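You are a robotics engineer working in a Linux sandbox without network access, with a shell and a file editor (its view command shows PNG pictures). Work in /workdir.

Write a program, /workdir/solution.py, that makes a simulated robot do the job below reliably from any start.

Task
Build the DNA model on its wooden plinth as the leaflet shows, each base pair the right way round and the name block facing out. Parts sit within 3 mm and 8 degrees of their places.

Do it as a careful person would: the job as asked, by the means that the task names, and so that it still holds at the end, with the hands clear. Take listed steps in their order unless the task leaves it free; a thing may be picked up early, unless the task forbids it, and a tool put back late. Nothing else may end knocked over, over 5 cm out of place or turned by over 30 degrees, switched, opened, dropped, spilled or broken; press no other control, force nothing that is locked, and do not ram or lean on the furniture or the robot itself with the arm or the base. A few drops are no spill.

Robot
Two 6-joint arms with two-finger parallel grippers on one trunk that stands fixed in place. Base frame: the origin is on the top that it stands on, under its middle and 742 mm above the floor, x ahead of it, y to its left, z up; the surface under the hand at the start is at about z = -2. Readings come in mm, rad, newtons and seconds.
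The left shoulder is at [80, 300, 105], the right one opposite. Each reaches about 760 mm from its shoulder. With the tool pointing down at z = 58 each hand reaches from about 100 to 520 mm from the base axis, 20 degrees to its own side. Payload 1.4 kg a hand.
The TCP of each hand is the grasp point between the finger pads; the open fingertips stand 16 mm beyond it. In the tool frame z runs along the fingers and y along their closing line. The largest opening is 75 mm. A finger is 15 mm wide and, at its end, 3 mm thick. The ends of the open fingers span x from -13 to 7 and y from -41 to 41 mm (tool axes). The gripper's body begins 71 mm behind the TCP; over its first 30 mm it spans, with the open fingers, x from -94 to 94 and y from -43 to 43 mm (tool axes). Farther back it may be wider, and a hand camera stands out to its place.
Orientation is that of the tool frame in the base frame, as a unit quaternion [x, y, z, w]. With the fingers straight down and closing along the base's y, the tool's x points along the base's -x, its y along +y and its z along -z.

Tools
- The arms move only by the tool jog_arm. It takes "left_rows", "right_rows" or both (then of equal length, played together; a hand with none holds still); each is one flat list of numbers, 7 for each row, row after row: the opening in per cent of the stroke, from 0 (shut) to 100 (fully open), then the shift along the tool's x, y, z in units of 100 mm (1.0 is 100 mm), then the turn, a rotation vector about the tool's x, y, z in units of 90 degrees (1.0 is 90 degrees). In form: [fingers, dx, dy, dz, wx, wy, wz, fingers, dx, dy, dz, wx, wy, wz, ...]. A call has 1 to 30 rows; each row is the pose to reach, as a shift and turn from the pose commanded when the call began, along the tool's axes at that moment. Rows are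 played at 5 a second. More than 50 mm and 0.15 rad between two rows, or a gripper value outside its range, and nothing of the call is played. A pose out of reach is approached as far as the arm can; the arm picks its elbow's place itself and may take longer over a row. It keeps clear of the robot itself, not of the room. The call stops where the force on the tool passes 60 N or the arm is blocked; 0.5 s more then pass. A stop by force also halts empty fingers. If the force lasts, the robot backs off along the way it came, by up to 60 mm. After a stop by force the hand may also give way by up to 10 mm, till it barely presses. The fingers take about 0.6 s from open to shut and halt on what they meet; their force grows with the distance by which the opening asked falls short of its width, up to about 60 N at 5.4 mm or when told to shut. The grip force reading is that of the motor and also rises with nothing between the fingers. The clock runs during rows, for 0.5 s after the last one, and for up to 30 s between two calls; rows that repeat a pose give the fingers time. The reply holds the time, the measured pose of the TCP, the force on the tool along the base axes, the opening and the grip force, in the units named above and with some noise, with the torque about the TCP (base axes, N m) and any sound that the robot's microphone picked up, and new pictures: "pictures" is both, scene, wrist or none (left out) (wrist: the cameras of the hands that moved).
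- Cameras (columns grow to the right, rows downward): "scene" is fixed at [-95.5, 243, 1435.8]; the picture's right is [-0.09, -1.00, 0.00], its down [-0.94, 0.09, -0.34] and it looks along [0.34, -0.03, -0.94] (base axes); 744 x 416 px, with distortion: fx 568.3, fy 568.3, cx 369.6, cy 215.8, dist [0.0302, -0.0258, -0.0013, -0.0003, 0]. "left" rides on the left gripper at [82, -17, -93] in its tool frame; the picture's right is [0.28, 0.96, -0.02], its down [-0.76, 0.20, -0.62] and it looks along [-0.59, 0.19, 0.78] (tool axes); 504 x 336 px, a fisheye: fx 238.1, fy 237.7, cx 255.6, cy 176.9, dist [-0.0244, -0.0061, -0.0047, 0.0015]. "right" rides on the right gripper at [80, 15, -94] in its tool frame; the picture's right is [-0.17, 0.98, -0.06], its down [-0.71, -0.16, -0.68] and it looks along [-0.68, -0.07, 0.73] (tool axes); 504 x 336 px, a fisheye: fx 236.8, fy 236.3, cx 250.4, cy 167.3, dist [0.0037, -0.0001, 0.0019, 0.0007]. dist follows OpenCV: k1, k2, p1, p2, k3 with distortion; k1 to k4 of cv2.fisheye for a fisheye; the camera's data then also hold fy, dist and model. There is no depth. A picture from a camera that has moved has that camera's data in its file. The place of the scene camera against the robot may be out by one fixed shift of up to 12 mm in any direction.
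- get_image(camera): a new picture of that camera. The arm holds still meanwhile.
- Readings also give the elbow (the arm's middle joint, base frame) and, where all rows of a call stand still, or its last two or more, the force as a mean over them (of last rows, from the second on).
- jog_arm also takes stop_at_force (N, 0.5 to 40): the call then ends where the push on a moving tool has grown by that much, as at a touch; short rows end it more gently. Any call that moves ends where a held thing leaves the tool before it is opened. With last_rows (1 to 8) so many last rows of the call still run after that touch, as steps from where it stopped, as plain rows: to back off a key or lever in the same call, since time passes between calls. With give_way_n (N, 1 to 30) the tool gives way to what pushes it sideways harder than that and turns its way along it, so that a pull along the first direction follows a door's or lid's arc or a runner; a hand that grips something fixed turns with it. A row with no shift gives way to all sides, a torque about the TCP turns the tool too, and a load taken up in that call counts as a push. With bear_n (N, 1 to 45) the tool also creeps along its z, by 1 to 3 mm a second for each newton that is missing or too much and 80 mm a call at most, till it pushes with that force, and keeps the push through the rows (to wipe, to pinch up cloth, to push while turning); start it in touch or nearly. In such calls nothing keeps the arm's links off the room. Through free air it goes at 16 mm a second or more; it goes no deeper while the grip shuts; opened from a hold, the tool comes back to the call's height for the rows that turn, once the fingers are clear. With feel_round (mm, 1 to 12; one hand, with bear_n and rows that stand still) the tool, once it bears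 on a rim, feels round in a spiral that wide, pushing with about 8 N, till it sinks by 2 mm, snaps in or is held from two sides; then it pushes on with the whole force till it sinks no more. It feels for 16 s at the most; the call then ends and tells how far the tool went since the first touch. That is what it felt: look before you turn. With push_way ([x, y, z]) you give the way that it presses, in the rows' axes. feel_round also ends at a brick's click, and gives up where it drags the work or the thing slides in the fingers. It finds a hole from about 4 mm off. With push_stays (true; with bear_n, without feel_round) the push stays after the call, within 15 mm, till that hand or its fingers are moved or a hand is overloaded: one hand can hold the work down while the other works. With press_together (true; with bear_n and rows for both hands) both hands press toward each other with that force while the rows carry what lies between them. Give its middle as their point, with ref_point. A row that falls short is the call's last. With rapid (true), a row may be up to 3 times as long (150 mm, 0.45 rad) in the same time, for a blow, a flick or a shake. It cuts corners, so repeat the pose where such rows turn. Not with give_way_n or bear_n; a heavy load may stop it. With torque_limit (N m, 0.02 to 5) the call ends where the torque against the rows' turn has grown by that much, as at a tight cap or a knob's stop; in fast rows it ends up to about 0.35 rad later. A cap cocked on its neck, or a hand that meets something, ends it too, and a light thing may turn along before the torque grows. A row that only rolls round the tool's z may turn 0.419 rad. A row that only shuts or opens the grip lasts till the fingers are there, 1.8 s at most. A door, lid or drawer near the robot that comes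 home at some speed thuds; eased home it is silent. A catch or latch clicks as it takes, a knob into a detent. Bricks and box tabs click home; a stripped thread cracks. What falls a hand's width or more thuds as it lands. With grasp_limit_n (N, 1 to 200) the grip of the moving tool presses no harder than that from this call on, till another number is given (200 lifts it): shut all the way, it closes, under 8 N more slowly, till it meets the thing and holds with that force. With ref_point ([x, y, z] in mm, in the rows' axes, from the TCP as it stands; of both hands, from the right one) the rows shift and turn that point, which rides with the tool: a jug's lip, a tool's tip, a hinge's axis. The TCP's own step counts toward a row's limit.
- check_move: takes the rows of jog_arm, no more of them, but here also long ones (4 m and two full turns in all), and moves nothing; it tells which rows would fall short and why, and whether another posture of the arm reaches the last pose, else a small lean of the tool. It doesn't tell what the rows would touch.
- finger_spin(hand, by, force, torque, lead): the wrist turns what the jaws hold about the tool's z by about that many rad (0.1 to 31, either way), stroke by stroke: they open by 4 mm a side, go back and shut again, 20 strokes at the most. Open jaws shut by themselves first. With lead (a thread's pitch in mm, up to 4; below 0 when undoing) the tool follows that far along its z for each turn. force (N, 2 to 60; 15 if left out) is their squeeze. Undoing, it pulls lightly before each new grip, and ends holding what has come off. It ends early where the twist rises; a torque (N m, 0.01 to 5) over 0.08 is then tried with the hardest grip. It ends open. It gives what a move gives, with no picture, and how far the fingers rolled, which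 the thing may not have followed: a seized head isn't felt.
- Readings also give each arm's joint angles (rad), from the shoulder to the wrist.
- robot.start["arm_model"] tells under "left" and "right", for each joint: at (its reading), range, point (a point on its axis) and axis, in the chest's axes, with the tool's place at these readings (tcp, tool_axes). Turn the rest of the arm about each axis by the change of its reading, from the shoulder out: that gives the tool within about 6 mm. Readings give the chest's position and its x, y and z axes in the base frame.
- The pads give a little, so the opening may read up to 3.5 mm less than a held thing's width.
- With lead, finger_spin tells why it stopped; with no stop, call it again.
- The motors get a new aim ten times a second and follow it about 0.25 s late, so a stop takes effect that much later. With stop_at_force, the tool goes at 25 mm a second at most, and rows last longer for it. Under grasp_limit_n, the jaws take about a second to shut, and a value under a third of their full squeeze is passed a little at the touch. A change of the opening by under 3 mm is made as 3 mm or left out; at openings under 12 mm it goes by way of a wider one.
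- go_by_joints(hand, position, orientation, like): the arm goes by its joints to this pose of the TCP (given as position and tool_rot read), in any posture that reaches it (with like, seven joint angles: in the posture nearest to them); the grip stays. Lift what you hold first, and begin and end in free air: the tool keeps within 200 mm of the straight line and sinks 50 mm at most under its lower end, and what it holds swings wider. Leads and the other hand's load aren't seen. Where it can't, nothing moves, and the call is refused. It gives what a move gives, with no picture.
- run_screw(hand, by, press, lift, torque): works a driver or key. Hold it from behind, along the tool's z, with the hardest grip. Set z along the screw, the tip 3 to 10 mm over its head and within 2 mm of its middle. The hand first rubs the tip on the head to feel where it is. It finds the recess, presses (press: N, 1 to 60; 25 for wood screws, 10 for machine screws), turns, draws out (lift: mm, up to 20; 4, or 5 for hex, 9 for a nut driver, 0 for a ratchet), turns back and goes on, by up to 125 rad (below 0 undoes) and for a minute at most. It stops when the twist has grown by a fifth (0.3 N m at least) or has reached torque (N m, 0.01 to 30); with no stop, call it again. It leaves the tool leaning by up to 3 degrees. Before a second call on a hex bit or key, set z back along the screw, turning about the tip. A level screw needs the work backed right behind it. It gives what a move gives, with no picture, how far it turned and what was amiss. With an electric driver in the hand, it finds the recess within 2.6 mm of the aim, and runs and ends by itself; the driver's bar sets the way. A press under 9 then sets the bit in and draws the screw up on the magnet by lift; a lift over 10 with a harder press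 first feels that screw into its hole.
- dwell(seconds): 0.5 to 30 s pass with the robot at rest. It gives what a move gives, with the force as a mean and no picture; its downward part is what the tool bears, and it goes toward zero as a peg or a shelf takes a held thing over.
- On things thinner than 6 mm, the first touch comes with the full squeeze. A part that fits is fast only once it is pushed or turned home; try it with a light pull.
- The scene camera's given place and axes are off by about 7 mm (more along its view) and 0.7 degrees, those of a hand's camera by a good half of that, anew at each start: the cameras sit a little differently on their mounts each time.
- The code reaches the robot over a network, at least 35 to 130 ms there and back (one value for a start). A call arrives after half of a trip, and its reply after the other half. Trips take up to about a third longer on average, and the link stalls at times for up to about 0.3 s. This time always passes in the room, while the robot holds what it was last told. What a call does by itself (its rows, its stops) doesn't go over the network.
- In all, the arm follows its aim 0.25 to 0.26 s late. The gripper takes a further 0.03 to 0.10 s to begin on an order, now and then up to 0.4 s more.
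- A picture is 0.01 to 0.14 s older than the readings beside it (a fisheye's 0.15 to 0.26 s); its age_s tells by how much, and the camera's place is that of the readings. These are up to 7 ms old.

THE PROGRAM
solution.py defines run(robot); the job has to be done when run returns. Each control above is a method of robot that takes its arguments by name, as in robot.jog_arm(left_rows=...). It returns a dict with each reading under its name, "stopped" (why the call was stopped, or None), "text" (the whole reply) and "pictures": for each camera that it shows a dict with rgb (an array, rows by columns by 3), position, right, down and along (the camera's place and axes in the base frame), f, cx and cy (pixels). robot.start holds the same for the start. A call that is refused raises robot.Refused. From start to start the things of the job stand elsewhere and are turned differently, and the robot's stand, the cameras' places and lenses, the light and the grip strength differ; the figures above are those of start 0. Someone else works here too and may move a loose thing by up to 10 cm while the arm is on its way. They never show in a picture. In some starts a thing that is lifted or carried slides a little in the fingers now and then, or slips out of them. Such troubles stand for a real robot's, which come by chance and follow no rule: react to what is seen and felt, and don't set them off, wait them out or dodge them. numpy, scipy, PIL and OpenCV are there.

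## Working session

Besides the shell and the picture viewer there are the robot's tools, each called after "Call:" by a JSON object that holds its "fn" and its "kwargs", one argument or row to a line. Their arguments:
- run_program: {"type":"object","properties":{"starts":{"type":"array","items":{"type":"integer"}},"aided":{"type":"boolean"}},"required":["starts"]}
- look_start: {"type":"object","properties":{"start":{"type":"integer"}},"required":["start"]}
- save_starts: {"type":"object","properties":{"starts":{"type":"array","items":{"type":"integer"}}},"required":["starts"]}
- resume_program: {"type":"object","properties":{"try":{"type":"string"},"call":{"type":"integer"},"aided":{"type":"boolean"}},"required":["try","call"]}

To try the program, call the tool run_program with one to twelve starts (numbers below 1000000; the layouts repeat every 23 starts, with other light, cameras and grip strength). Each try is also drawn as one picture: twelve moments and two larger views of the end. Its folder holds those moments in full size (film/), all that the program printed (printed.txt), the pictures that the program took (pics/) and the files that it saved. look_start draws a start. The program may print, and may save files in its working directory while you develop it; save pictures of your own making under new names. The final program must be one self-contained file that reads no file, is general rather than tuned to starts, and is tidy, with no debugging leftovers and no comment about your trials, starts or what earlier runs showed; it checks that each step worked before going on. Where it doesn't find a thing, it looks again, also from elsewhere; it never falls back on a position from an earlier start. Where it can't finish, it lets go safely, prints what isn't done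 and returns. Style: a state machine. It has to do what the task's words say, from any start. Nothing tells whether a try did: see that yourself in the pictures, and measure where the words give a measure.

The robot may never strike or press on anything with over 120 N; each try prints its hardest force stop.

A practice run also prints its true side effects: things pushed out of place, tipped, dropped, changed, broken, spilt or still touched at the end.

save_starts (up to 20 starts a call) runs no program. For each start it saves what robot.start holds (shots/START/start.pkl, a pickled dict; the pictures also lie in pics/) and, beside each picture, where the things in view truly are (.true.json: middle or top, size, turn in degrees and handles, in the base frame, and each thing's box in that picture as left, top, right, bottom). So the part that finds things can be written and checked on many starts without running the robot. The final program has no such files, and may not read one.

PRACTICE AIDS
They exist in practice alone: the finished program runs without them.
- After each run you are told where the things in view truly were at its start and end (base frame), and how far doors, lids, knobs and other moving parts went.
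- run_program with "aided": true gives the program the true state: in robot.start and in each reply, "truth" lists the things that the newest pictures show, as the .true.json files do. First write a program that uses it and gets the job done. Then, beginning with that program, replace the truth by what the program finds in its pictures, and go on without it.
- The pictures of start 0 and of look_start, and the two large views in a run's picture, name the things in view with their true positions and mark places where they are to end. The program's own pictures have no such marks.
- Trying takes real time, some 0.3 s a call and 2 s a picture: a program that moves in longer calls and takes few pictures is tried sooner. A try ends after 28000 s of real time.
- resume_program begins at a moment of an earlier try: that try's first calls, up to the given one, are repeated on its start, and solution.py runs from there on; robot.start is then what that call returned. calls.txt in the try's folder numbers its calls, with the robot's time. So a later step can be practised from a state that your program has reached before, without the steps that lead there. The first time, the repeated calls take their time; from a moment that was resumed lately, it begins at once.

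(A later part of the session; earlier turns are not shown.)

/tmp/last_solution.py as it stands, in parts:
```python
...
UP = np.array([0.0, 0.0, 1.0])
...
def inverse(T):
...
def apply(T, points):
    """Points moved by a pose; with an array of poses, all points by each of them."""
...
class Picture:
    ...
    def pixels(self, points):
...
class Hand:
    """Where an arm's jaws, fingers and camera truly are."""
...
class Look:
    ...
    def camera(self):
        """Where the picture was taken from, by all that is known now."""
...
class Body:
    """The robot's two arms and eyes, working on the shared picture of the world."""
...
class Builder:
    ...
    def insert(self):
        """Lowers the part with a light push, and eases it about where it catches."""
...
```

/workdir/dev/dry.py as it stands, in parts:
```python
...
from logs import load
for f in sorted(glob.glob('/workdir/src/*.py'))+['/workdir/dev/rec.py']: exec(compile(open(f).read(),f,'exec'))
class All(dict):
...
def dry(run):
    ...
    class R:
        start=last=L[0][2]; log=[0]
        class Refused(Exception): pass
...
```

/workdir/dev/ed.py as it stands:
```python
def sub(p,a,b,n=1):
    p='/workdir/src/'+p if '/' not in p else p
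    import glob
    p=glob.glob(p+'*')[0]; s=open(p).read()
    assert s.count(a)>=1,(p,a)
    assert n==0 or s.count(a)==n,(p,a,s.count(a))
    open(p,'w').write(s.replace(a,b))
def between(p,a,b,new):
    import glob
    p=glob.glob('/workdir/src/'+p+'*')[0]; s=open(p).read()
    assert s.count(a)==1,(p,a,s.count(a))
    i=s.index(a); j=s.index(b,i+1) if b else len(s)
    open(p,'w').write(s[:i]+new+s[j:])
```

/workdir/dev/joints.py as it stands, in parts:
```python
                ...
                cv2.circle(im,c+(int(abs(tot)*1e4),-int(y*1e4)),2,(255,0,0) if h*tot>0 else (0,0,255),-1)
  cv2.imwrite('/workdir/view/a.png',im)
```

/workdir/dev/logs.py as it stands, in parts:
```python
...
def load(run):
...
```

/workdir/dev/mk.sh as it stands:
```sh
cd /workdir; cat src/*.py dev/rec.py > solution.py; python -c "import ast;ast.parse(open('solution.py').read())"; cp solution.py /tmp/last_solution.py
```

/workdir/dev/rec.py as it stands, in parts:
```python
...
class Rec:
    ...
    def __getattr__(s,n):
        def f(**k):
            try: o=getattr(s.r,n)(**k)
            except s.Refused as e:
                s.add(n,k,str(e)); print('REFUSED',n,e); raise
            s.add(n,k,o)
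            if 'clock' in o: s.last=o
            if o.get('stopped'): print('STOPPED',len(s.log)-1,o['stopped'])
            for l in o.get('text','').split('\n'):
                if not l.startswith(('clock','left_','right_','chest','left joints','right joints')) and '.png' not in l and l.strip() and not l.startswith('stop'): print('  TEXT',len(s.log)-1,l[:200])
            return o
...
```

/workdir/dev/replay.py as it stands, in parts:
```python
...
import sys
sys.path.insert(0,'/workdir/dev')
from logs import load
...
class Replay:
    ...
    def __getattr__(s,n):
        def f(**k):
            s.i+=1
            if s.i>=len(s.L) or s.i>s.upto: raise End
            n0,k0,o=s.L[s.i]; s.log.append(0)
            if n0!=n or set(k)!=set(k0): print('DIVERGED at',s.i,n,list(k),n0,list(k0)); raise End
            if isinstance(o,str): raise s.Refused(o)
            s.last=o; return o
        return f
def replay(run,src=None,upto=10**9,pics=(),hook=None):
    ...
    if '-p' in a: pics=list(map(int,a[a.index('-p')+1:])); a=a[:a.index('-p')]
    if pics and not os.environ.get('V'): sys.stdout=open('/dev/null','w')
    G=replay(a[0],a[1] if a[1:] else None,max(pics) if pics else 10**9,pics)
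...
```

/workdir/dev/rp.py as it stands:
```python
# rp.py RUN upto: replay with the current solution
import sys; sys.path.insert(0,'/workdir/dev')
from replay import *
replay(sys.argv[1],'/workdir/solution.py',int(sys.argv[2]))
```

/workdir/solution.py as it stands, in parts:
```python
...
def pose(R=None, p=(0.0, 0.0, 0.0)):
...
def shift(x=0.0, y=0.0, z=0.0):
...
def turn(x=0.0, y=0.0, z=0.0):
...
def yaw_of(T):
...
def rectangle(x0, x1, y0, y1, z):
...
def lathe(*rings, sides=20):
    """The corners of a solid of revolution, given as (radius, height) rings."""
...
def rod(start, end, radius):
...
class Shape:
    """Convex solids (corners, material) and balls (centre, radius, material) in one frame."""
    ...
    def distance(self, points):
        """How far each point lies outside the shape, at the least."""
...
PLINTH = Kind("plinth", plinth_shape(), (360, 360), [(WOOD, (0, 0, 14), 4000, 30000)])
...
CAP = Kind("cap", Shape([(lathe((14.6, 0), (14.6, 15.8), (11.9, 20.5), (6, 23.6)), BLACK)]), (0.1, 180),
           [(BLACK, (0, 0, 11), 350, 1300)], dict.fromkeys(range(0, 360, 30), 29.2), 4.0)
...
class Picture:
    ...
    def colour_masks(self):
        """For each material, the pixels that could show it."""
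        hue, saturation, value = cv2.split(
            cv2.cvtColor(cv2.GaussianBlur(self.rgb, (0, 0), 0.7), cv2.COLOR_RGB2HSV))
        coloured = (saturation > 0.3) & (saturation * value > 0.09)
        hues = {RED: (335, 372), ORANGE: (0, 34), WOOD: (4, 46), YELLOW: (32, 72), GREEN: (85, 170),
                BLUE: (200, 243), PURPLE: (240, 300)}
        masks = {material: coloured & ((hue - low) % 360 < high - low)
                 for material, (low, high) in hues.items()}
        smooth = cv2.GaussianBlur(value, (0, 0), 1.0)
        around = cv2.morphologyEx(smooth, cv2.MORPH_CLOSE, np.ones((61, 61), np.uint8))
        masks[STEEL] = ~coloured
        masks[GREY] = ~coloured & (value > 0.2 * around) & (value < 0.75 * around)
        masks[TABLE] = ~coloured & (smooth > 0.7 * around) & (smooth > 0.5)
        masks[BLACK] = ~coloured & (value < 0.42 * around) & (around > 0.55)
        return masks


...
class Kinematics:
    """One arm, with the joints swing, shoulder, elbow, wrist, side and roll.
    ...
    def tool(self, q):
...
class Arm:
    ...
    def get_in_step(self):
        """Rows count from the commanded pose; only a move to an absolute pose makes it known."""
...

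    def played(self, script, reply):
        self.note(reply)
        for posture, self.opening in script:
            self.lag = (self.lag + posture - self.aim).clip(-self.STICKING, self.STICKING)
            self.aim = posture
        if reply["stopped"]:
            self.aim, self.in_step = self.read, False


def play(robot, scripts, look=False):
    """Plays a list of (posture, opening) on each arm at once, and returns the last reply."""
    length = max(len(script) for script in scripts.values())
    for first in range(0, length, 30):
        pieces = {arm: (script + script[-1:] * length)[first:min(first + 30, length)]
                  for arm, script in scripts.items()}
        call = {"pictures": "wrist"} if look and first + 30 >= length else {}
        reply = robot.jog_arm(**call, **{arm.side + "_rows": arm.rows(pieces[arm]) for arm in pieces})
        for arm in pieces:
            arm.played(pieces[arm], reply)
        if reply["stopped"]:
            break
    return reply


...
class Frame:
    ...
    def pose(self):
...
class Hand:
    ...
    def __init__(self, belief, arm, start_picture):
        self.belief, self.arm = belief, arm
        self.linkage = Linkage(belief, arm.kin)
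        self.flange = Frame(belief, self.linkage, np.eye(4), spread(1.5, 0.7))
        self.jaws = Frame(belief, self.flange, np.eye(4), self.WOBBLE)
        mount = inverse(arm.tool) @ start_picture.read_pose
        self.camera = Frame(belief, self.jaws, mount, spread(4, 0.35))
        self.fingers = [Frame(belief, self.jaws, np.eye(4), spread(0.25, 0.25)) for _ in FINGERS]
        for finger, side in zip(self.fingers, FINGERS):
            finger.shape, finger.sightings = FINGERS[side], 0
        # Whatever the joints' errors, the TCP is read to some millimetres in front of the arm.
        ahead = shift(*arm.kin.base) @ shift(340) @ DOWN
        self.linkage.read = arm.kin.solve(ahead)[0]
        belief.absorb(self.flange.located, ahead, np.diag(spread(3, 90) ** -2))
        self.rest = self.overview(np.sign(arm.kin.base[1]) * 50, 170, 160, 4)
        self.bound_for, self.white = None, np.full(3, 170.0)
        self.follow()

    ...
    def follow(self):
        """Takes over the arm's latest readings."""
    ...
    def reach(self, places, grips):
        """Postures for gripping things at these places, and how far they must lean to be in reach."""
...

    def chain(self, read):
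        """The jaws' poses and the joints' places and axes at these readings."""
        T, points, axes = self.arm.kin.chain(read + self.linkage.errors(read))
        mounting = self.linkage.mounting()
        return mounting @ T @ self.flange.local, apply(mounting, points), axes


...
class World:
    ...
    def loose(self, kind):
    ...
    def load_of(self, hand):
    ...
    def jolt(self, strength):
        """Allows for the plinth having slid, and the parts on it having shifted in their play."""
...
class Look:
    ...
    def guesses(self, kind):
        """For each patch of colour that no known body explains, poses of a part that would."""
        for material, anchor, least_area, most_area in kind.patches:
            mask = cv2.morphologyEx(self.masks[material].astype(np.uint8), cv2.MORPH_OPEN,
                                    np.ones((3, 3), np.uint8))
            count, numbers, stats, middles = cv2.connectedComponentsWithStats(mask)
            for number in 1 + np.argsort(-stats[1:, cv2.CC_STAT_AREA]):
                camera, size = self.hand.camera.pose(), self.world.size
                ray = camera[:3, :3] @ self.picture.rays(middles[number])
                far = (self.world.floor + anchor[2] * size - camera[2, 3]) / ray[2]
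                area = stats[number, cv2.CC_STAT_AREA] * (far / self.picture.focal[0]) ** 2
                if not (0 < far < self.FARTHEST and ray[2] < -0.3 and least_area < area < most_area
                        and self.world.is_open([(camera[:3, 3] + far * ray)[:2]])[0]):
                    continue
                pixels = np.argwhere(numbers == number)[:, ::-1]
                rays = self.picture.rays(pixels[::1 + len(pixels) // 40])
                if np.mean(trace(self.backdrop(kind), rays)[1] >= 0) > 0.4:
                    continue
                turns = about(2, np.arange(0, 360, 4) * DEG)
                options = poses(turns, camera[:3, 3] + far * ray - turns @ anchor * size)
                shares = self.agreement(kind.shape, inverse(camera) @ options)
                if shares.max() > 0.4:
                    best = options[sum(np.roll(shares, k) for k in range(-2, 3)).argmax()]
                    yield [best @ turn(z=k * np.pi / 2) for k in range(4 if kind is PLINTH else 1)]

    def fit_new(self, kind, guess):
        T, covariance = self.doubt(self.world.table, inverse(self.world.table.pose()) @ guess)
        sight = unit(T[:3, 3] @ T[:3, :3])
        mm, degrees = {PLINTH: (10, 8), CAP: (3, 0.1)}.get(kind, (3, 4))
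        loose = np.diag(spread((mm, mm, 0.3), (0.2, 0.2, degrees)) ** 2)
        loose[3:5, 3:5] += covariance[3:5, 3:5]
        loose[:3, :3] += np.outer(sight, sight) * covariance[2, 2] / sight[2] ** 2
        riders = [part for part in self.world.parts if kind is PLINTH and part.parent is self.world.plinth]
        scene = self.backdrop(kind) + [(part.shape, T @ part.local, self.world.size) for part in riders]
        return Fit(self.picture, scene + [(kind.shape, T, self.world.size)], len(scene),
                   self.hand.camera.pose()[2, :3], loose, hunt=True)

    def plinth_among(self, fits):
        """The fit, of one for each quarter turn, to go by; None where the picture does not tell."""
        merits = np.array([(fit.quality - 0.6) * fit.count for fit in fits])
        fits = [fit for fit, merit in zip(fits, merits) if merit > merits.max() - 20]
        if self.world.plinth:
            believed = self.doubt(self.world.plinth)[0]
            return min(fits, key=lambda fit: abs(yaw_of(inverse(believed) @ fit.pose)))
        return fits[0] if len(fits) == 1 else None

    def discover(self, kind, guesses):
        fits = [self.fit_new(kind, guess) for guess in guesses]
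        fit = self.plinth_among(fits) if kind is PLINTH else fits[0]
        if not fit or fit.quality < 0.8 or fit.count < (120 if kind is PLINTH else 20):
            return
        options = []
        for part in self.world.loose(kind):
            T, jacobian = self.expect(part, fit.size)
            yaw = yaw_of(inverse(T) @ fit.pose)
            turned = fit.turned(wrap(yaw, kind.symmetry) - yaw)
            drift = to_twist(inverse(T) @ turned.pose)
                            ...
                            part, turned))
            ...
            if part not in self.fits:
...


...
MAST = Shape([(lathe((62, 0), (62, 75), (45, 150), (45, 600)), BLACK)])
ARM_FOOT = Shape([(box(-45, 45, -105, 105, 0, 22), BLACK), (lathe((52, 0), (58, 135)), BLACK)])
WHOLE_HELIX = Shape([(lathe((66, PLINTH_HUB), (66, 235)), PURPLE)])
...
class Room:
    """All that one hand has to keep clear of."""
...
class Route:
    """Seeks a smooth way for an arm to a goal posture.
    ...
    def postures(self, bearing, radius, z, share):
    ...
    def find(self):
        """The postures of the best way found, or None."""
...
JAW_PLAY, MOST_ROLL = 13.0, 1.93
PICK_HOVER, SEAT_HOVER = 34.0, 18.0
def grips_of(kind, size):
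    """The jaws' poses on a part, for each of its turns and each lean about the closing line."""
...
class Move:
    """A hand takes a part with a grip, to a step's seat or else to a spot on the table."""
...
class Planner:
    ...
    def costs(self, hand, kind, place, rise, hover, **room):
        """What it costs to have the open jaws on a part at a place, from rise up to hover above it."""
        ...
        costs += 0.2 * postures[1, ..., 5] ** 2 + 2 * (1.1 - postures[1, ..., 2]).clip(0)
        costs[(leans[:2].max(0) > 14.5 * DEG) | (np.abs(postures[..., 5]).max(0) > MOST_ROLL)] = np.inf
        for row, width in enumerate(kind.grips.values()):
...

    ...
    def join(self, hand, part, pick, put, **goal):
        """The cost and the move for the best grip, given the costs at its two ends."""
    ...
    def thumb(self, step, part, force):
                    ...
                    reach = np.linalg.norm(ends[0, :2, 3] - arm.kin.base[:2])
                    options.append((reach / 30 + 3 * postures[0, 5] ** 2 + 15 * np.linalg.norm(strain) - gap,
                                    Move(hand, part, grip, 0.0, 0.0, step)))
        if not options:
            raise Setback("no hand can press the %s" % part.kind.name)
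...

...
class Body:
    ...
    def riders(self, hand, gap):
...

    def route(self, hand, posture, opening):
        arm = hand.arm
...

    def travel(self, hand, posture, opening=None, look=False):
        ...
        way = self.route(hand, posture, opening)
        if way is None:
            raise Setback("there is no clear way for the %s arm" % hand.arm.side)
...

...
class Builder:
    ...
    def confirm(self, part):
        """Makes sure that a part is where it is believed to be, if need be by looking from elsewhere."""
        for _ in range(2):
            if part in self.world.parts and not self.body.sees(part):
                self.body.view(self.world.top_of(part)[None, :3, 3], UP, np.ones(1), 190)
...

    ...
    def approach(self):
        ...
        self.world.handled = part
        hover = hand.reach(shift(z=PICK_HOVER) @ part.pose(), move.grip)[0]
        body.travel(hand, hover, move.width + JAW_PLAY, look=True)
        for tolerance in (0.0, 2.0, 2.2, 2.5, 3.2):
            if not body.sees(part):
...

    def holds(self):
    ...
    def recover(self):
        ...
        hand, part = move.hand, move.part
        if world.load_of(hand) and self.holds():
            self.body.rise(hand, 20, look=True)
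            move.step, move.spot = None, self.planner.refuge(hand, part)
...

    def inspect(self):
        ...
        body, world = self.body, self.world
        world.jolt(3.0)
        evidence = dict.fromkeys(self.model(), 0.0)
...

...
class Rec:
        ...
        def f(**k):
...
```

Call:
{"fn": "run_program", "kwargs": {
  "starts": [51],
  "aided": true
}}

```text
start 51: the program ran to its end; ended at 40 s after 319 calls; force stops 0; side effects: none; picture: runs/018_start51/film.png
truly, at the start (base frame, mm): model plinth middle [222.0, -231.0, 19.0], turned -94.0 degrees; name block middle [320.0, -634.0, 3.0], turned -146.0 degrees; backbone rung middle [333.0, -90.0, 6.0], turned 179.0 degrees; green and red base pair middle [218.0, -478.0, -2.0], turned 4.0 degrees; backbone rung middle [133.0, 183.0, 6.0], turned 61.0 degrees; green and red base pair middle [399.0, -439.0, -2.0], turned 175.0 degrees; backbone rung middle [224.0, 80.0, 6.0], turned 0.0 degrees; yellow and blue base pair middle [204.0, -339.0, -2.0], turned -21.0 degrees; backbone rung middle [54.0, -166.0, 6.0], turned -5.0 degrees; yellow and blue base pair middle [374.0, -494.0, -2.0], turned -45.0 degrees; backbone rung middle [424.0, -230.0, 6.0], turned 154.0 degrees; yellow and blue base pair middle [325.0, -344.0, -2.0], turned 159.0 degrees; backbone rung middle [507.0, -46.0, 6.0], turned -24.0 degrees; green and red base pair middle [433.0, -326.0, -2.0], turned 4.0 degrees; backbone rung middle [497.0, 115.0, 6.0], turned -23.0 degrees; green and red base pair middle [342.0, -396.0, -2.0], turned -7.0 degrees
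truly, at the end (base frame, mm): model plinth middle [222.0, -231.0, 19.0], turned -94.0 degrees; name block middle [320.0, -634.0, 3.0], turned -146.0 degrees; backbone rung middle [333.0, -90.0, 6.0], turned 179.0 degrees; green and red base pair middle [218.0, -478.0, -2.0], turned 4.0 degrees; backbone rung middle [133.0, 183.0, 6.0], turned 61.0 degrees; green and red base pair middle [399.0, -439.0, -2.0], turned 175.0 degrees; backbone rung middle [224.0, 80.0, 6.0], turned 0.0 degrees; yellow and blue base pair middle [204.0, -339.0, -2.0], turned -21.0 degrees; backbone rung middle [54.0, -166.0, 6.0], turned -5.0 degrees; yellow and blue base pair middle [374.0, -494.0, -2.0], turned -45.0 degrees; backbone rung middle [424.0, -230.0, 6.0], turned 154.0 degrees; yellow and blue base pair middle [325.0, -344.0, -2.0], turned 159.0 degrees; backbone rung middle [507.0, -46.0, 6.0], turned -24.0 degrees; green and red base pair middle [433.0, -326.0, -2.0], turned 4.0 degrees; backbone rung middle [497.0, 115.0, 6.0], turned -23.0 degrees; green and red base pair middle [342.0, -396.0, -2.0], turned -7.0 degrees
0 moves 0 setbacks;   TEXT 319 every row is in reach
```

```bash
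cd /workdir && sh dev/mk.sh; cat > dev/t1.py <<'E'
exec(open('/workdir/solution.py').read())
import re,collections
P=pickle.load(open('runs/018_start51/probe.pkl','rb'))
for t,n in collections.Counter(re.sub(r'-?[\d.]+','N',x[2])[:230] for x in P).most_common(5): print(n,t)
ok=lambda x:'every' in x[2]
for r in range(4): print(r,' '.join(f"{x[0][1]*5-45}:{'ok' if ok(x) else 'NO'}/{x[0][2]:.1f}" for x in P if x[0] and x[0][0]==r))
for x in P:
    b=x[3][:41]; f=ARM_FOOT.distance(b[4:,:3]-(80,-300,0))-b[4:,3]; m=MAST.distance(b[:,:3])-b[:,3]
    x[3][0]=f.min(),f.argmin()+4,m.min(),m.argmin()
A=np.array([np.r_[x[3][0],ok(x)] for x in P])
for c,o in((0,2),(2,0)):
    for lo in range(-15,45,10):
        s=(A[:,c]>=lo)&(A[:,c]<lo+10)&(A[:,o]>40); print('fm'[c//2],lo,s.sum(),int(A[s,4].sum()),A[s&(A[:,4]==0),c+1].astype(int))
E
python dev/t1.py
```

```text
205 every row is in reach
54 right hand would fall short: row N (row N: the arm would meet the robot's body; short by N mm and N rad; no clear posture reaches the last pose from here; it does with the tool turned by [N, N, N] rad about the base axes)
40 right hand would fall short: row N (row N: the arm would meet the robot's body; short by N mm and N rad; no clear posture reaches the last pose from here)
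12 right hand would fall short: row N (row N: the arm would meet the robot's body; short by N mm and N rad; another posture of the arm reaches the last pose)
0 -30:NO/inf -25:NO/1.2 -20:NO/0.9 -15:NO/0.7 -10:NO/0.5 -5:NO/0.4 0:NO/0.3 5:NO/0.3 10:NO/0.3 15:NO/0.4 20:NO/0.5 25:NO/0.6 30:NO/0.8 35:NO/1.1 40:NO/1.4 45:NO/1.7
1 
2 -30:NO/inf -25:NO/1.2 -20:NO/1.0 -15:NO/0.7 -10:NO/0.5 -5:NO/0.4 0:NO/0.3 5:NO/0.3 10:NO/0.3 15:NO/0.4 20:NO/0.6 25:NO/1.3 30:NO/2.3 35:NO/2.6 40:NO/inf 45:NO/inf
3 -45:NO/inf -40:NO/inf -35:NO/inf -30:NO/inf -25:NO/inf -20:NO/inf -15:NO/inf -10:NO/inf -5:NO/inf 0:NO/inf 5:NO/inf 10:NO/inf 15:ok/inf 20:ok/inf 25:ok/inf 30:ok/inf 35:NO/inf 40:NO/inf 45:NO/inf
f -15 19 6 [40 32 40 40 40 36 33 40 40 16 40 16 16]
f -5 23 16 [16 40 40 37 40 16 16]
f 5 20 12 [24 21 40 40 16 19 16 40]
f 15 32 19 [19 19 24 20 20 16 29 28 25 40 19 40 40]
f 25 32 20 [19 40 40 19 16 16 16 40 19 19 16 16]
f 35 7 5 [40 19]
m -15 18 14 [40 15 28 40]
m -5 18 17 [15]
m 5 16 14 [16 16]
m 15 16 15 [28]
m 25 17 17 []
m 35 23 22 [16]
```

```bash
cd /workdir && cat > dev/t1.py <<'E'
exec(open('/workdir/solution.py').read())
P=pickle.load(open('runs/018_start51/probe.pkl','rb'))
y=np.array(['every' not in x[2] for x in P]); B=np.array([x[3] for x in P]); Q=np.array([x[1] for x in P])
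im=np.full((420,1260,3),255,np.uint8)
for b,f in zip(B,y):
    for k,p in enumerate((b[41:][b[41:,2].argmin()],b[16:32].mean(0),b[13])):
        cv2.putText(im,str(int(p[2]/10)),(int(420*k+40-p[1]),int(330-p[0])),0,.33,(0,0,255) if f else (0,150,0),1)
for k in range(3):
    cv2.circle(im,(420*k+40,330),62,0,1); cv2.circle(im,(420*k+340,250),55,0,1); cv2.rectangle(im,(420*k+235,205),(420*k+415,295),0,1)
cv2.imwrite('view/a.png',im)
E
python dev/t1.py
```

```text
(no output)
```

View /workdir/view/a.png

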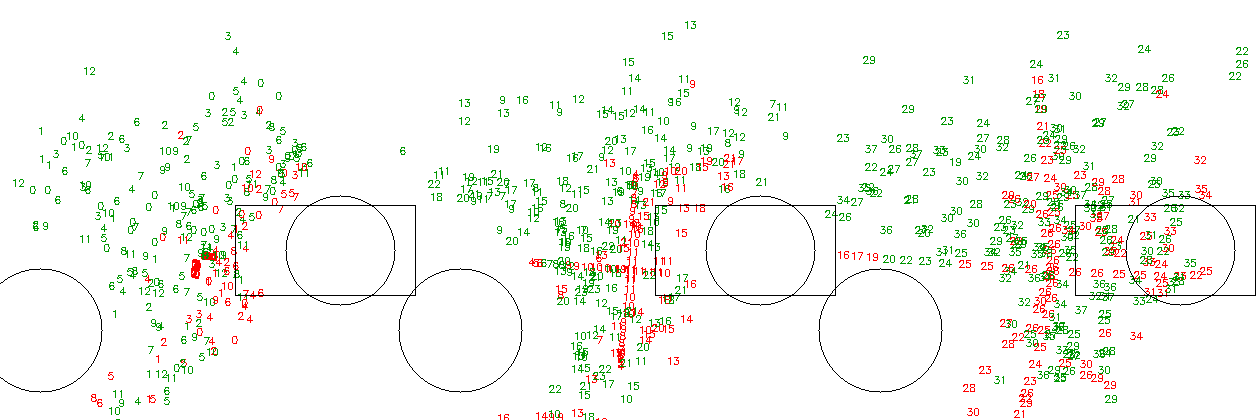

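```bash
cd /workdir && cat > dev/t1.py <<'E'
exec(open('/workdir/solution.py').read())
from scipy.optimize import differential_evolution as de
P=pickle.load(open('runs/018_start51/probe.pkl','rb'))
y=np.array(['every' not in x[2] for x in P]); B=np.array([x[3] for x in P])[:,13:]; Q=np.array([x[1] for x in P])
def bx(p,hx,hy,h,ox=0): d=np.stack([abs(p[...,0]-ox)-hx,abs(p[...,1])-hy,p[...,2]-h],-1); return np.linalg.norm(d.clip(0),axis=-1)+d.max(-1).clip(None,0)
def cy(p,r,h): d=np.stack([np.hypot(p[...,0],p[...,1])-r,p[...,2]-h],-1); return np.linalg.norm(d.clip(0),axis=-1)+d.max(-1).clip(None,0)
def gap(v):
    p=B[...,:3]-(80,-300,0); r=B[...,3].copy(); r[:,22:28]+=v[7]; r[:,28:]+=v[8]
    return (np.minimum(np.minimum(bx(p,*v[:3]),cy(p,*v[3:5])),cy(B[...,:3],*v[5:7]))-r).min(1)
f=lambda v:(1/(1+np.exp((-np.where(y,1,-1)*gap(v)/3).clip(-30,30)))).sum()
for s in range(2):
    r=de(f,[(30,110),(80,160),(10,160),(40,130),(80,260),(20,100),(30,300),(-40,20),(-30,30)],seed=s,maxiter=70,popsize=10,polish=False)
    g=gap(r.x); w=(g<0)!=y; print(r.x.round(),w.sum(),g[w].round())
E
time python dev/t1.py
```

```text
[ 51. 153.  35.  40. 165.  25. 123.  -4. -10.] 41 [-16. -16. -15. -14.  -9.  52.  -8.  -8. -14.  30.  45.  40.  -1.  -7. -19.  39. -20.  53.   9.  39.   1.  47.  23.  -1. -16.  12.  62.  18.  23.   4.  24.  28. -25.  14. -20.  28.  26.  21.  91.
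  48.  -8.]
[ 52. 155.  35.  40. 169.  44. 197.  -8. -11.] 41 [-16. -15. -16. -16.  -9.  51.  -5. -12. -15.   3.  26.  13.  -1.   0.  -3. -18.  11. -20.   9.  42.   5.  28.  22.  -1. -13.   2.  37.  18.  24.   5.  25.  11. -25.  13. -20.  29.  23.  21.  73.
  24.  -7.]
real	0m23.315s
user	0m23.197s
sys	0m0.081s
```

```bash
cd /workdir && python - <<'E'
import pickle,json,glob,numpy as np
for s in range(40):
    d=pickle.load(open(f'shots/{s}/start.pkl','rb')); near={}
    for f in glob.glob(f'shots/{s}/pics/*.true.json'):
        t=json.load(open(f)); t=t if isinstance(t,list) else t['things']
        for x in t:
            c=np.array(x['centre'][:2]); r=min(np.hypot(*(c-(80,y))) for y in(300,-300))
            if r<165 and 'plinth' not in x['name']: near[tuple(c)]=f"{x['name'][-4:]}{c.astype(int).tolist()}r{r:.0f}y{x['yaw']:.0f}"
    if near: print(s,s%23,*near.values())
C=np.array([pickle.load(open(f'shots/{s}/start.pkl','rb'))['pictures']['scene']['position'] for s in range(40)]); print(C.min(0),C.max(0))
E
cat > dev/t1.py <<'E'
import sys; sys.path.insert(0,'/workdir/dev')
from replay import *
out=sys.stdout; sys.stdout=open('/dev/null','w'); ims=[]
for run in ('017_start51','017_start54','017_start58'):
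    G=replay(run,None,7,(5,7)); globals().update(G)
    for lk in (G['LOOKS'][5][0],G['LOOKS'][7][1]):
        im=cv2.resize((lk.picture.rgb.clip(0,1)**.6*255).astype(np.uint8)[...,::-1],None,fx=2,fy=2,interpolation=cv2.INTER_CUBIC)
        px=lambda p:(lk.picture.pixels(apply(inverse(lk.camera()),p))*2+.5).astype(int)
        for p in px(MAST.corners): cv2.circle(im,p,1,(0,0,255),-1)
        for p in px(np.outer(np.arange(0,400,25),UP)): cv2.circle(im,p,2,(0,255,0),-1)
        ims.append(im[:,-260:] if lk.hand.arm.side=='left' else im[:,:260])
cv2.imwrite('view/a.png',np.hstack(ims))
E
python dev/t1.py
```

```text
0 0 rung[166, 218]r119y-75
3 3 rung[158, 192]r133y62
4 4 pair[226, -251]r154y-180
5 5 rung[133, 183]r128y61 pair[204, -339]r130y-21 rung[54, -166]r136y-5
7 7 rung[161, 216]r117y177 pair[213, -388]r159y172
8 8 rung[237, 328]r159y-21
9 9 rung[190, 325]r113y84
10 10 pair[214, -284]r135y26
11 11 pair[123, -441]r147y25 rung[189, -209]r142y98
12 12 pair[224, -376]r163y15 rung[195, 412]r161y68
14 14 rung[182, 264]r108y-80
15 15 rung[96, 444]r145y3
17 17 rung[188, 342]r116y3
18 18 pair[176, -277]r99y9 pair[172, -216]r125y2 rung[187, 204]r144y178
21 21 rung[189, 348]r119y-118
22 22 rung[204, 327]r127y-9
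23 0 rung[166, 218]r119y-75
27 4 pair[226, -251]r154y-180
28 5 rung[133, 183]r128y61 pair[204, -339]r130y-21 rung[54, -166]r136y-5
30 7 rung[161, 216]r117y177 pair[213, -388]r159y172
31 8 rung[237, 328]r159y-21
32 9 rung[190, 325]r113y84
33 10 pair[214, -284]r135y26
34 11 pair[123, -441]r147y25 rung[189, -209]r142y98
35 12 pair[224, -376]r163y15 rung[195, 412]r161y68
37 14 rung[182, 264]r108y-80
38 15 rung[96, 444]r145y3
[ -832.6 -1452.1   403.5] [  85.1 1388.6 1560.2]
```

View /workdir/view/a.png

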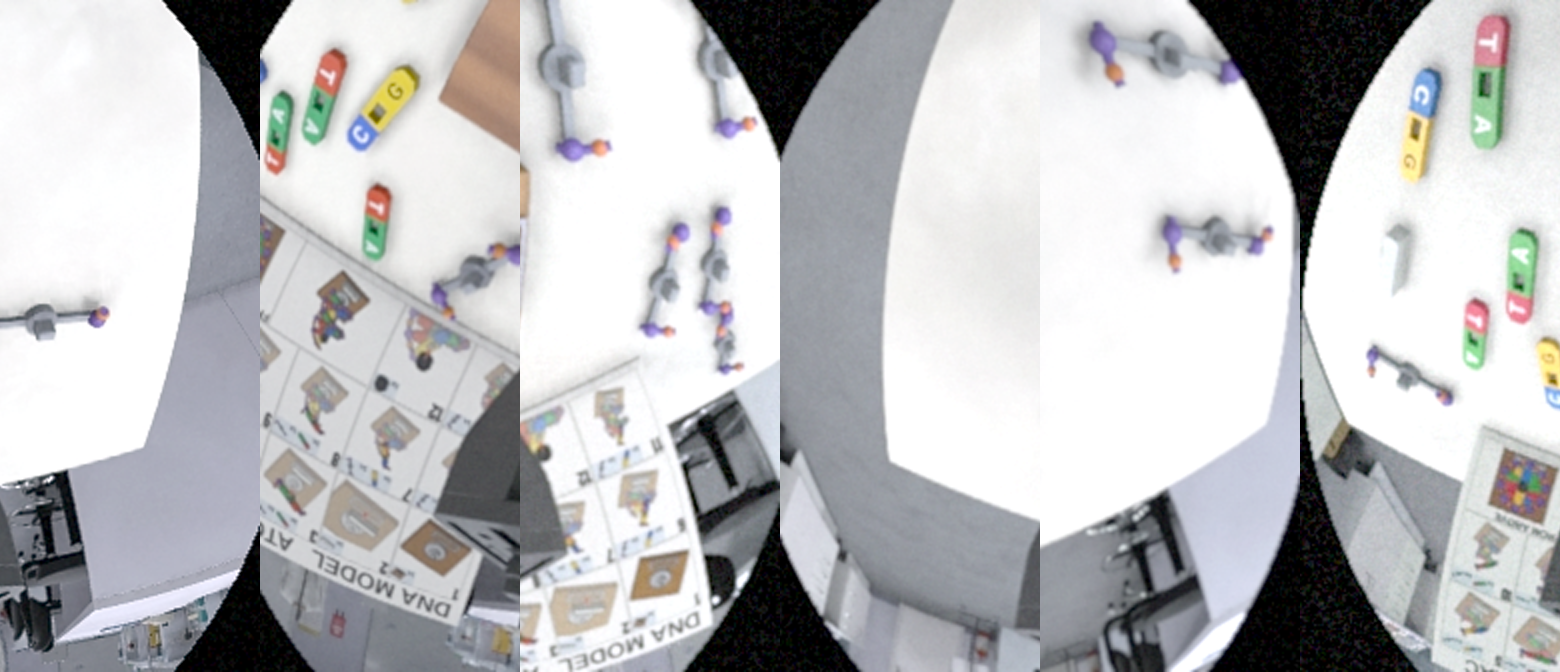

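```bash
cd /workdir && cat > dev/t1.py <<'E'
exec(open('/workdir/solution.py').read())
ims=[]
for s in range(40):
    d=pickle.load(open(f'shots/{s}/start.pkl','rb'))['pictures']['scene']; R=np.c_[d['right'],d['down'],d['along']]; c=np.array(d['position'])
    def px(p): q=(p-c)@R; return q[...,:2]/q[...,2:]*d['f']+(d['cx'],d['cy'])
    a=px(np.array([[0,0,0],[0,0,450.]])); H,W=d['rgb'].shape[:2]
    if not((a>5).all() and (a<(W-5,H-5)).all()): continue
    m=px(np.array([0,0,220.])); k=np.linalg.norm(c)/d['f']*0.62; M=np.array([[k,0,110-k*m[0]],[0,k,180-k*m[1]]])
    im=cv2.warpAffine((255*(d['rgb'][...,::-1]/255)**.7).astype(np.uint8),M,(220,360),flags=cv2.INTER_CUBIC)
    for p in px(np.vstack([MAST.corners,np.outer(np.arange(0,600,50),UP)])): cv2.circle(im,(p*k+M[:,2]).astype(int),1,(0,0,255),-1)
    cv2.putText(im,f'{s} {c.round().astype(int)}',(2,12),0,.42,(0,255,255),1); ims.append(im)
print(len(ims)); ims=(ims+ims)[:12]; cv2.imwrite('view/a.png',np.vstack([np.hstack(ims[:6]),np.hstack(ims[6:])]))
E
python dev/t1.py
```

```text
36
```

View /workdir/view/a.png

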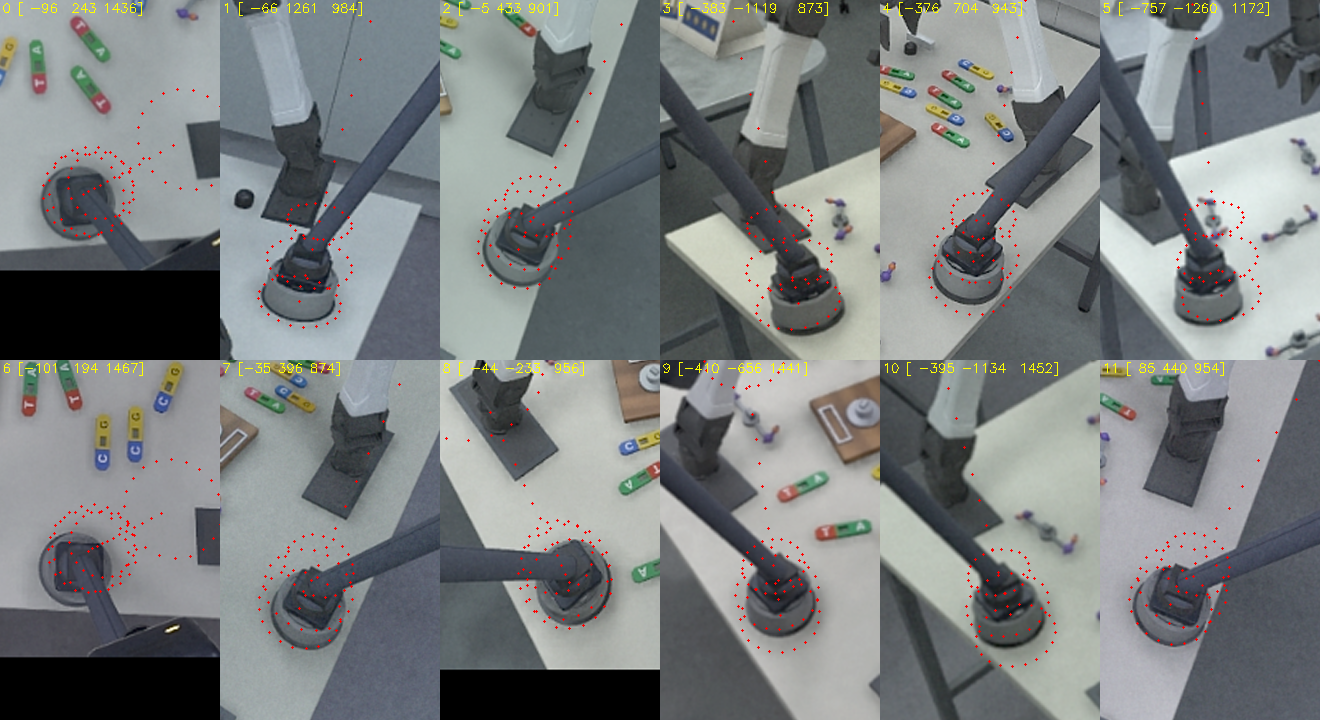

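```bash
cd /workdir && cat > dev/t1.py <<'E'
exec(open('/workdir/solution.py').read())
P=pickle.load(open('runs/018_start51/probe.pkl','rb'))
y=np.array(['every' not in x[2] for x in P]); Q=np.array([x[1] for x in P])
K=Kinematics(pickle.load(open('runs/018_start51/log.pkl','rb'))[0][2],'right'); T=K.tool(Q)
H=np.mgrid[-100:101:20,-40:41:20,-190:20:20].reshape(3,-1).T; W=apply(T,H)
Rp=np.mgrid[-60:141:20,-340:21:20,0:301:25].reshape(3,-1).T.astype(np.float32)
left=y.copy(); W=W.astype(np.float32)
D=[cdist(W[:,h],Rp).astype(np.float32) for h in range(len(H))]
thr=[np.sort(d[~y],0)[1] for d in D]; C=np.array([d[y]<t for d,t in zip(D,thr)]); del D
left=np.ones(y.sum(),bool)
for _ in range(6):
    n=C[:,left].sum(1); h,r=np.unravel_index(n.argmax(),n.shape); print(left.sum(),n.max(),H[h],Rp[r],thr[h][r]); left&=~C[h,:,r]
E
time python dev/t1.py
```

```text
106 77 [  0   0 -30] [   0. -320.    0.] 181.6902
29 10 [ -60    0 -110] [-60.  20. 100.] 152.07852
19 10 [  40    0 -110] [  80. -300.  200.] 58.947666
9 5 [  60    0 -110] [  60. -200.   75.] 73.70411
4 2 [-100   20 -190] [  80. -180.  300.] 45.83524
2 1 [-60 -40  10] [-60. -40.  50.] 48.089394
real	0m5.463s
user	0m2.888s
sys	0m2.768s
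```

```bash
cd /workdir && PYTHONPATH=dev python - <<'E'
from ed import *
between('k_','MAST = ','ARM_FOOT = ','''MAST = Shape([(lathe((58, 0), (58, 50), (48, 85), (34, 120)), BLACK), (rod((0, 0, 100), (-130, 0, 600), 27), BLACK)])
''')
sub('g_','''    def played(self, script, reply):
''','''    def allows(self, postures, opening):
        """Whether the robot's guard against meeting its own body lets the arm through these postures."""
        rows = self.rows([(posture, opening) for posture in postures[::-1 - len(postures) // 20][::-1]])
        return "robot's body" not in self.robot.check_move(**{self.side + "_rows": rows})["text"]

    def played(self, script, reply):
''')
sub('g_','''        for arm in pieces:
            arm.played''','''        if "out of reach" in reply["text"]:
            reply = {**reply, "stopped": reply["stopped"] or "a row fell short"}
        for arm in pieces:
            arm.played''')
sub('h_','''        self.bound_for, self.white = None, np.full(3, 170.0)
''','''        self.bound_for, self.troubles, self.white = None, [], np.full(3, 170.0)
''')
sub('h_','''    def chain(self, read):''','''    def bad_luck(self, jaws):
        """For poses of the jaws: about how often things have gone wrong on the way to such a pose."""
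        return sum(np.exp(-(((jaws - T) / (0.7, 0.7, 0.7, 40)) ** 2).sum((-2, -1))) for T in self.troubles)

    def chain(self, read):''')
sub('l_','''        costs[(leans[:2]''','''        costs += 5 * hand.bad_luck(places[1] @ grips_of(kind, size))
        costs[(leans[:2]''')
sub('l_','''                    options.append((reach / 30 + 3 * postures[0, 5] ** 2 + 15 * np.linalg.norm(strain) - gap,
                                    Move(hand, part, grip, 0.0, 0.0, step)))
''','''                    cost = reach / 30 + 3 * postures[0, 5] ** 2 + 15 * np.linalg.norm(strain) - gap
                    options.append((cost + 10 * hand.bad_luck(ends[0] @ grip), Move(hand, part, grip, 0.0, 0.0, step)))
''')
between('m_','''    def route(self''','''        if way is None''','''    def route(self, hand, posture, opening, onward=()):
        """A clear way to a posture, from which the arm can go on to further ones; or None."""
        arm = hand.arm
        if not arm.in_step:
            arm.get_in_step()
            hand.follow()
        goal = posture.clip(arm.kin.low + 0.03, arm.kin.high - 0.03)
        way = Route(Room(self.world, hand), goal, self.riders(hand, max(opening, arm.gap))).find()
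        return way if way and arm.allows([*way, *onward], opening) else None

    def travel(self, hand, posture, opening=None, look=False, onward=()):
        """Goes to a posture through free air."""
        opening = hand.arm.opening if opening is None else opening
        hand.bound_for = hand.chain([posture, *onward][-1])[0]
        way = self.route(hand, posture, opening, onward)
''')
sub('n_','''        hover = hand.reach(shift(z=PICK_HOVER) @ part.pose(), move.grip)[0]
        body.travel(hand, hover, move.width + JAW_PLAY, look=True)
''','''        hover, low = hand.reach(np.array([shift(z=PICK_HOVER) @ part.pose(), part.pose()]), move.grip)[0]
        body.travel(hand, hover, move.width + JAW_PLAY, look=True, onward=[low])
''')
sub('n_','''        if world.load_of(hand) and self.holds():
''','''        hand.troubles.append(hand.bound_for)
        if world.load_of(hand) and self.holds():
''')
sub('h_','self.bound_for, self.troubles, self.white = None,','self.bound_for, self.troubles, self.white = arm.tool,')
sub('n_','world.jolt(3.0)','world.jolt(3.0 if self.model_in_doubt else 0.5)')
sub('d_','''        smooth = cv2.GaussianBlur(value''','''        masks[WOOD] = (saturation > 0.18) & (saturation * value > 0.07) & (np.abs(hue - 25) < 21)
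        smooth = cv2.GaussianBlur(value''')
sub('d_','''ORANGE: (0, 34), WOOD: (4, 46), YELLOW: (32, 72), GREEN: (85, 170),
                BLUE: (200, 243), PURPLE''','''ORANGE: (0, 34), YELLOW: (32, 72), GREEN: (85, 170), BLUE: (200, 243),
                PURPLE''')
between('i_','''    def plinth_among''','''        merits =''','''    def fit_plinth(self, guess):
        """Finds the square slab, then its quarter turn; None where the picture does not tell that."""
        for _ in range(2):
            fits = [self.fit_new(PLINTH, guess @ turn(z=k * np.pi / 2)) for k in range(4)]
            slab = self.hand.camera.pose() @ max(fits, key=lambda fit: fit.quality).pose
            guess = shift(*slab[:3, 3]) @ turn(z=yaw_of(slab))
''')
between('i_','''    def discover''','''        if not fit or''','''    def discover(self, kind, guess):
        fit = self.fit_plinth(guess) if kind is PLINTH else self.fit_new(kind, guess)
''')
between('i_','''                    best = options[''','''    def fit_new''','''                    yield options[sum(np.roll(shares, k) for k in range(-2, 3)).argmax()]

''')
sub('i_','def fit_new(self, kind, guess):','def fit_new(self, kind, guess, mm, degrees):')
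sub('i_','''        mm, degrees = {PLINTH: (10, 8), CAP: (3, 0.1)}.get(kind, (3, 4))
''','')
sub('i_','''        for _ in range(2):
            fits = [self.fit_new(PLINTH, guess @ turn(z=k * np.pi / 2)) for''','''        for leeway in ((14, 8), (1, 1)):
            fits = [self.fit_new(PLINTH, guess @ turn(z=k * np.pi / 2), *leeway) for''')
sub('i_','else self.fit_new(kind, guess)','else self.fit_new(kind, guess, 3, 0.1 if kind is CAP else 4)')
E
sh dev/mk.sh; cat > dev/surv2.py <<'E'
# surv2.py RUN...: replays the survey with the current solution; compares with truth
import sys,time; sys.path.insert(0,'/workdir/dev')
from replay import *
out=sys.stdout
for run in sys.argv[1:]:
    sys.stdout=open('/dev/null','w'); first=[]
    def hook(G,R,lk):
        if lk.world.plinth: first.append(R.i)
    t=time.time(); G=replay(run,'/workdir/solution.py',7,hook=hook); W=G['W']
    T=[x for e in G['REC'].L[:8] for x in e[2].get('truth',[]) if 'plinth' in x['name']]
    P=W.plinth; e=P and T and (np.round(P.pose()[:2,3]-T[0]['centre'][:2]).tolist(),round((np.degrees(G['yaw_of'](P.pose()))-T[0]['yaw']+180)%360-180))
    print(run[-7:],[len(W.loose(k)) for k in G['KINDS']],first[:1],e,'%.0fs'%(time.time()-t),file=out,flush=True)
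E
ls -d runs/012_* runs/014_* runs/015_* runs/016_* runs/017_* | xargs -P2 -n4 python dev/surv2.py
```

```text
start15 [0, 5, 1, 3, 1, 0] [] None 1s
start10 [1, 6, 4, 3, 0, 0] [0] ([-2.0, 0.0], 0) 2s
start16 [0, 7, 3, 0, 0, 0] [] None 1s
_start3 [1, 6, 3, 3, 1, 0] [0] ([-1.0, -2.0], 0) 1s
start18 [0, 6, 1, 3, 1, 0] [] None 1s
_start4 [1, 5, 4, 2, 0, 0] [0] ([-5.0, -4.0], 2) 1s
start19 [0, 4, 3, 1, 1, 0] [] None 1s
_start6 [0, 6, 3, 1, 1, 0] [] None 1s
start19 [0, 4, 3, 1, 1, 0] [] None 1s
start20 [0, 4, 4, 1, 0, 0] [] None 1s
start48 [1, 9, 5, 4, 1, 1] [0] ([1.0, 0.0], 0) 7s
start46 [1, 9, 5, 4, 1, 1] [4] ([-0.0, -0.0], 0) 8s
start50 [1, 9, 5, 4, 1, 1] [3] ([1.0, -0.0], 0) 7s
start47 [1, 9, 5, 4, 1, 1] [5] ([-0.0, -0.0], 0) 7s
start51 [1, 9, 5, 3, 1, 0] [6] ([1.0, 1.0], 0) 7s
start54 [1, 9, 5, 4, 1, 1] [0] ([-1.0, 1.0], 0) 7s
start53 [1, 9, 5, 4, 1, 1] [0] ([1.0, -1.0], 0) 7s
start55 [1, 8, 5, 4, 1, 1] [3] ([-0.0, -1.0], -1) 8s
start59 [1, 9, 5, 4, 1, 1] [3] ([1.0, -1.0], 0) 7s
start57 [1, 9, 5, 4, 1, 1] [0] ([-1.0, 1.0], 0) 7s
start60 [1, 9, 5, 4, 1, 1] [0] ([-0.0, 1.0], 0) 7s
start58 [1, 9, 5, 4, 1, 1] [3] ([-0.0, 0.0], 0) 7s
```

```bash
cd /workdir && PYTHONPATH=dev python - <<'E'
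from ed import *
sub('dev/replay.py','''            s.i+=1
''','''            if n=='check_move' and (s.i+1>=len(s.L) or s.L[s.i+1][0]!=n): return {'text':''}
            s.i+=1
''')
sub('dev/replay.py',"set(k)!=set(k0)","set(k)-{'like'}!=set(k0)-{'like'}")
sub('dev/replay.py',"s.last=o; return o","s.last=o if 'clock' in o else s.last; return o")
sub('dev/rec.py',"not l.startswith('stop')","not l.startswith(('stop','every row'))")
sub('dev/dry.py',"start=last=L[0][2]; log=[0]","start=last=L[0][2]; log=[0]; check_move=lambda **k:{'text':''}")
E
sh dev/mk.sh
python dev/dry.py runs/007_start5 2>&1 | tail -5; grep MOVE view/dry_007_start5.txt | head -12 | cut -c1-100
```

```text
/007_start5 t 36 moves 25 pics 149 rows 2091 worst 12.05 [] Not done: cap sits 4.4 mm and 0 degrees 
[5] t=0 MOVE right name block [ 321. -634.   -6.] -> name block w 15.1 lean 10
[15] t=0 MOVE right rung [334. -90.  -6.] -> rung 1 w 9.4 lean 0
[25] t=0 MOVE right A-T pair [ 400. -439.   -6.] -> base pair 1 w 20.4 lean 0
[36] t=0 MOVE right rung [ 425. -230.   -6.] -> rung 2 w 15.1 lean 0
[46] t=0 MOVE right G-C pair [ 326. -344.   -6.] -> [240.   0.] w 20.4 lean 0
[54] t=0 MOVE right A-T pair [ 343. -396.   -6.] -> base pair 2 w 20.4 lean 0
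[65] t=0 MOVE right rung [226.  80.  -6.] -> rung 3 w 15.1 lean -5
[75] t=0 MOVE right G-C pair [ 375. -493.   -6.] -> base pair 3 w 20.4 lean 0
[86] t=0 MOVE right rung [  56. -166.   -6.] -> rung 4 w 9.4 lean 5
[96] t=0 MOVE right G-C pair [ 205. -339.   -6.] -> base pair 4 w 20.4 lean 15
[107] t=0 MOVE right rung [ 100. -639.   -6.] -> rung 5 w 9.4 lean 0
[117] t=0 MOVE right G-C pair [240.  -0.  -6.] -> base pair 5 w 20.4 lean -5
```

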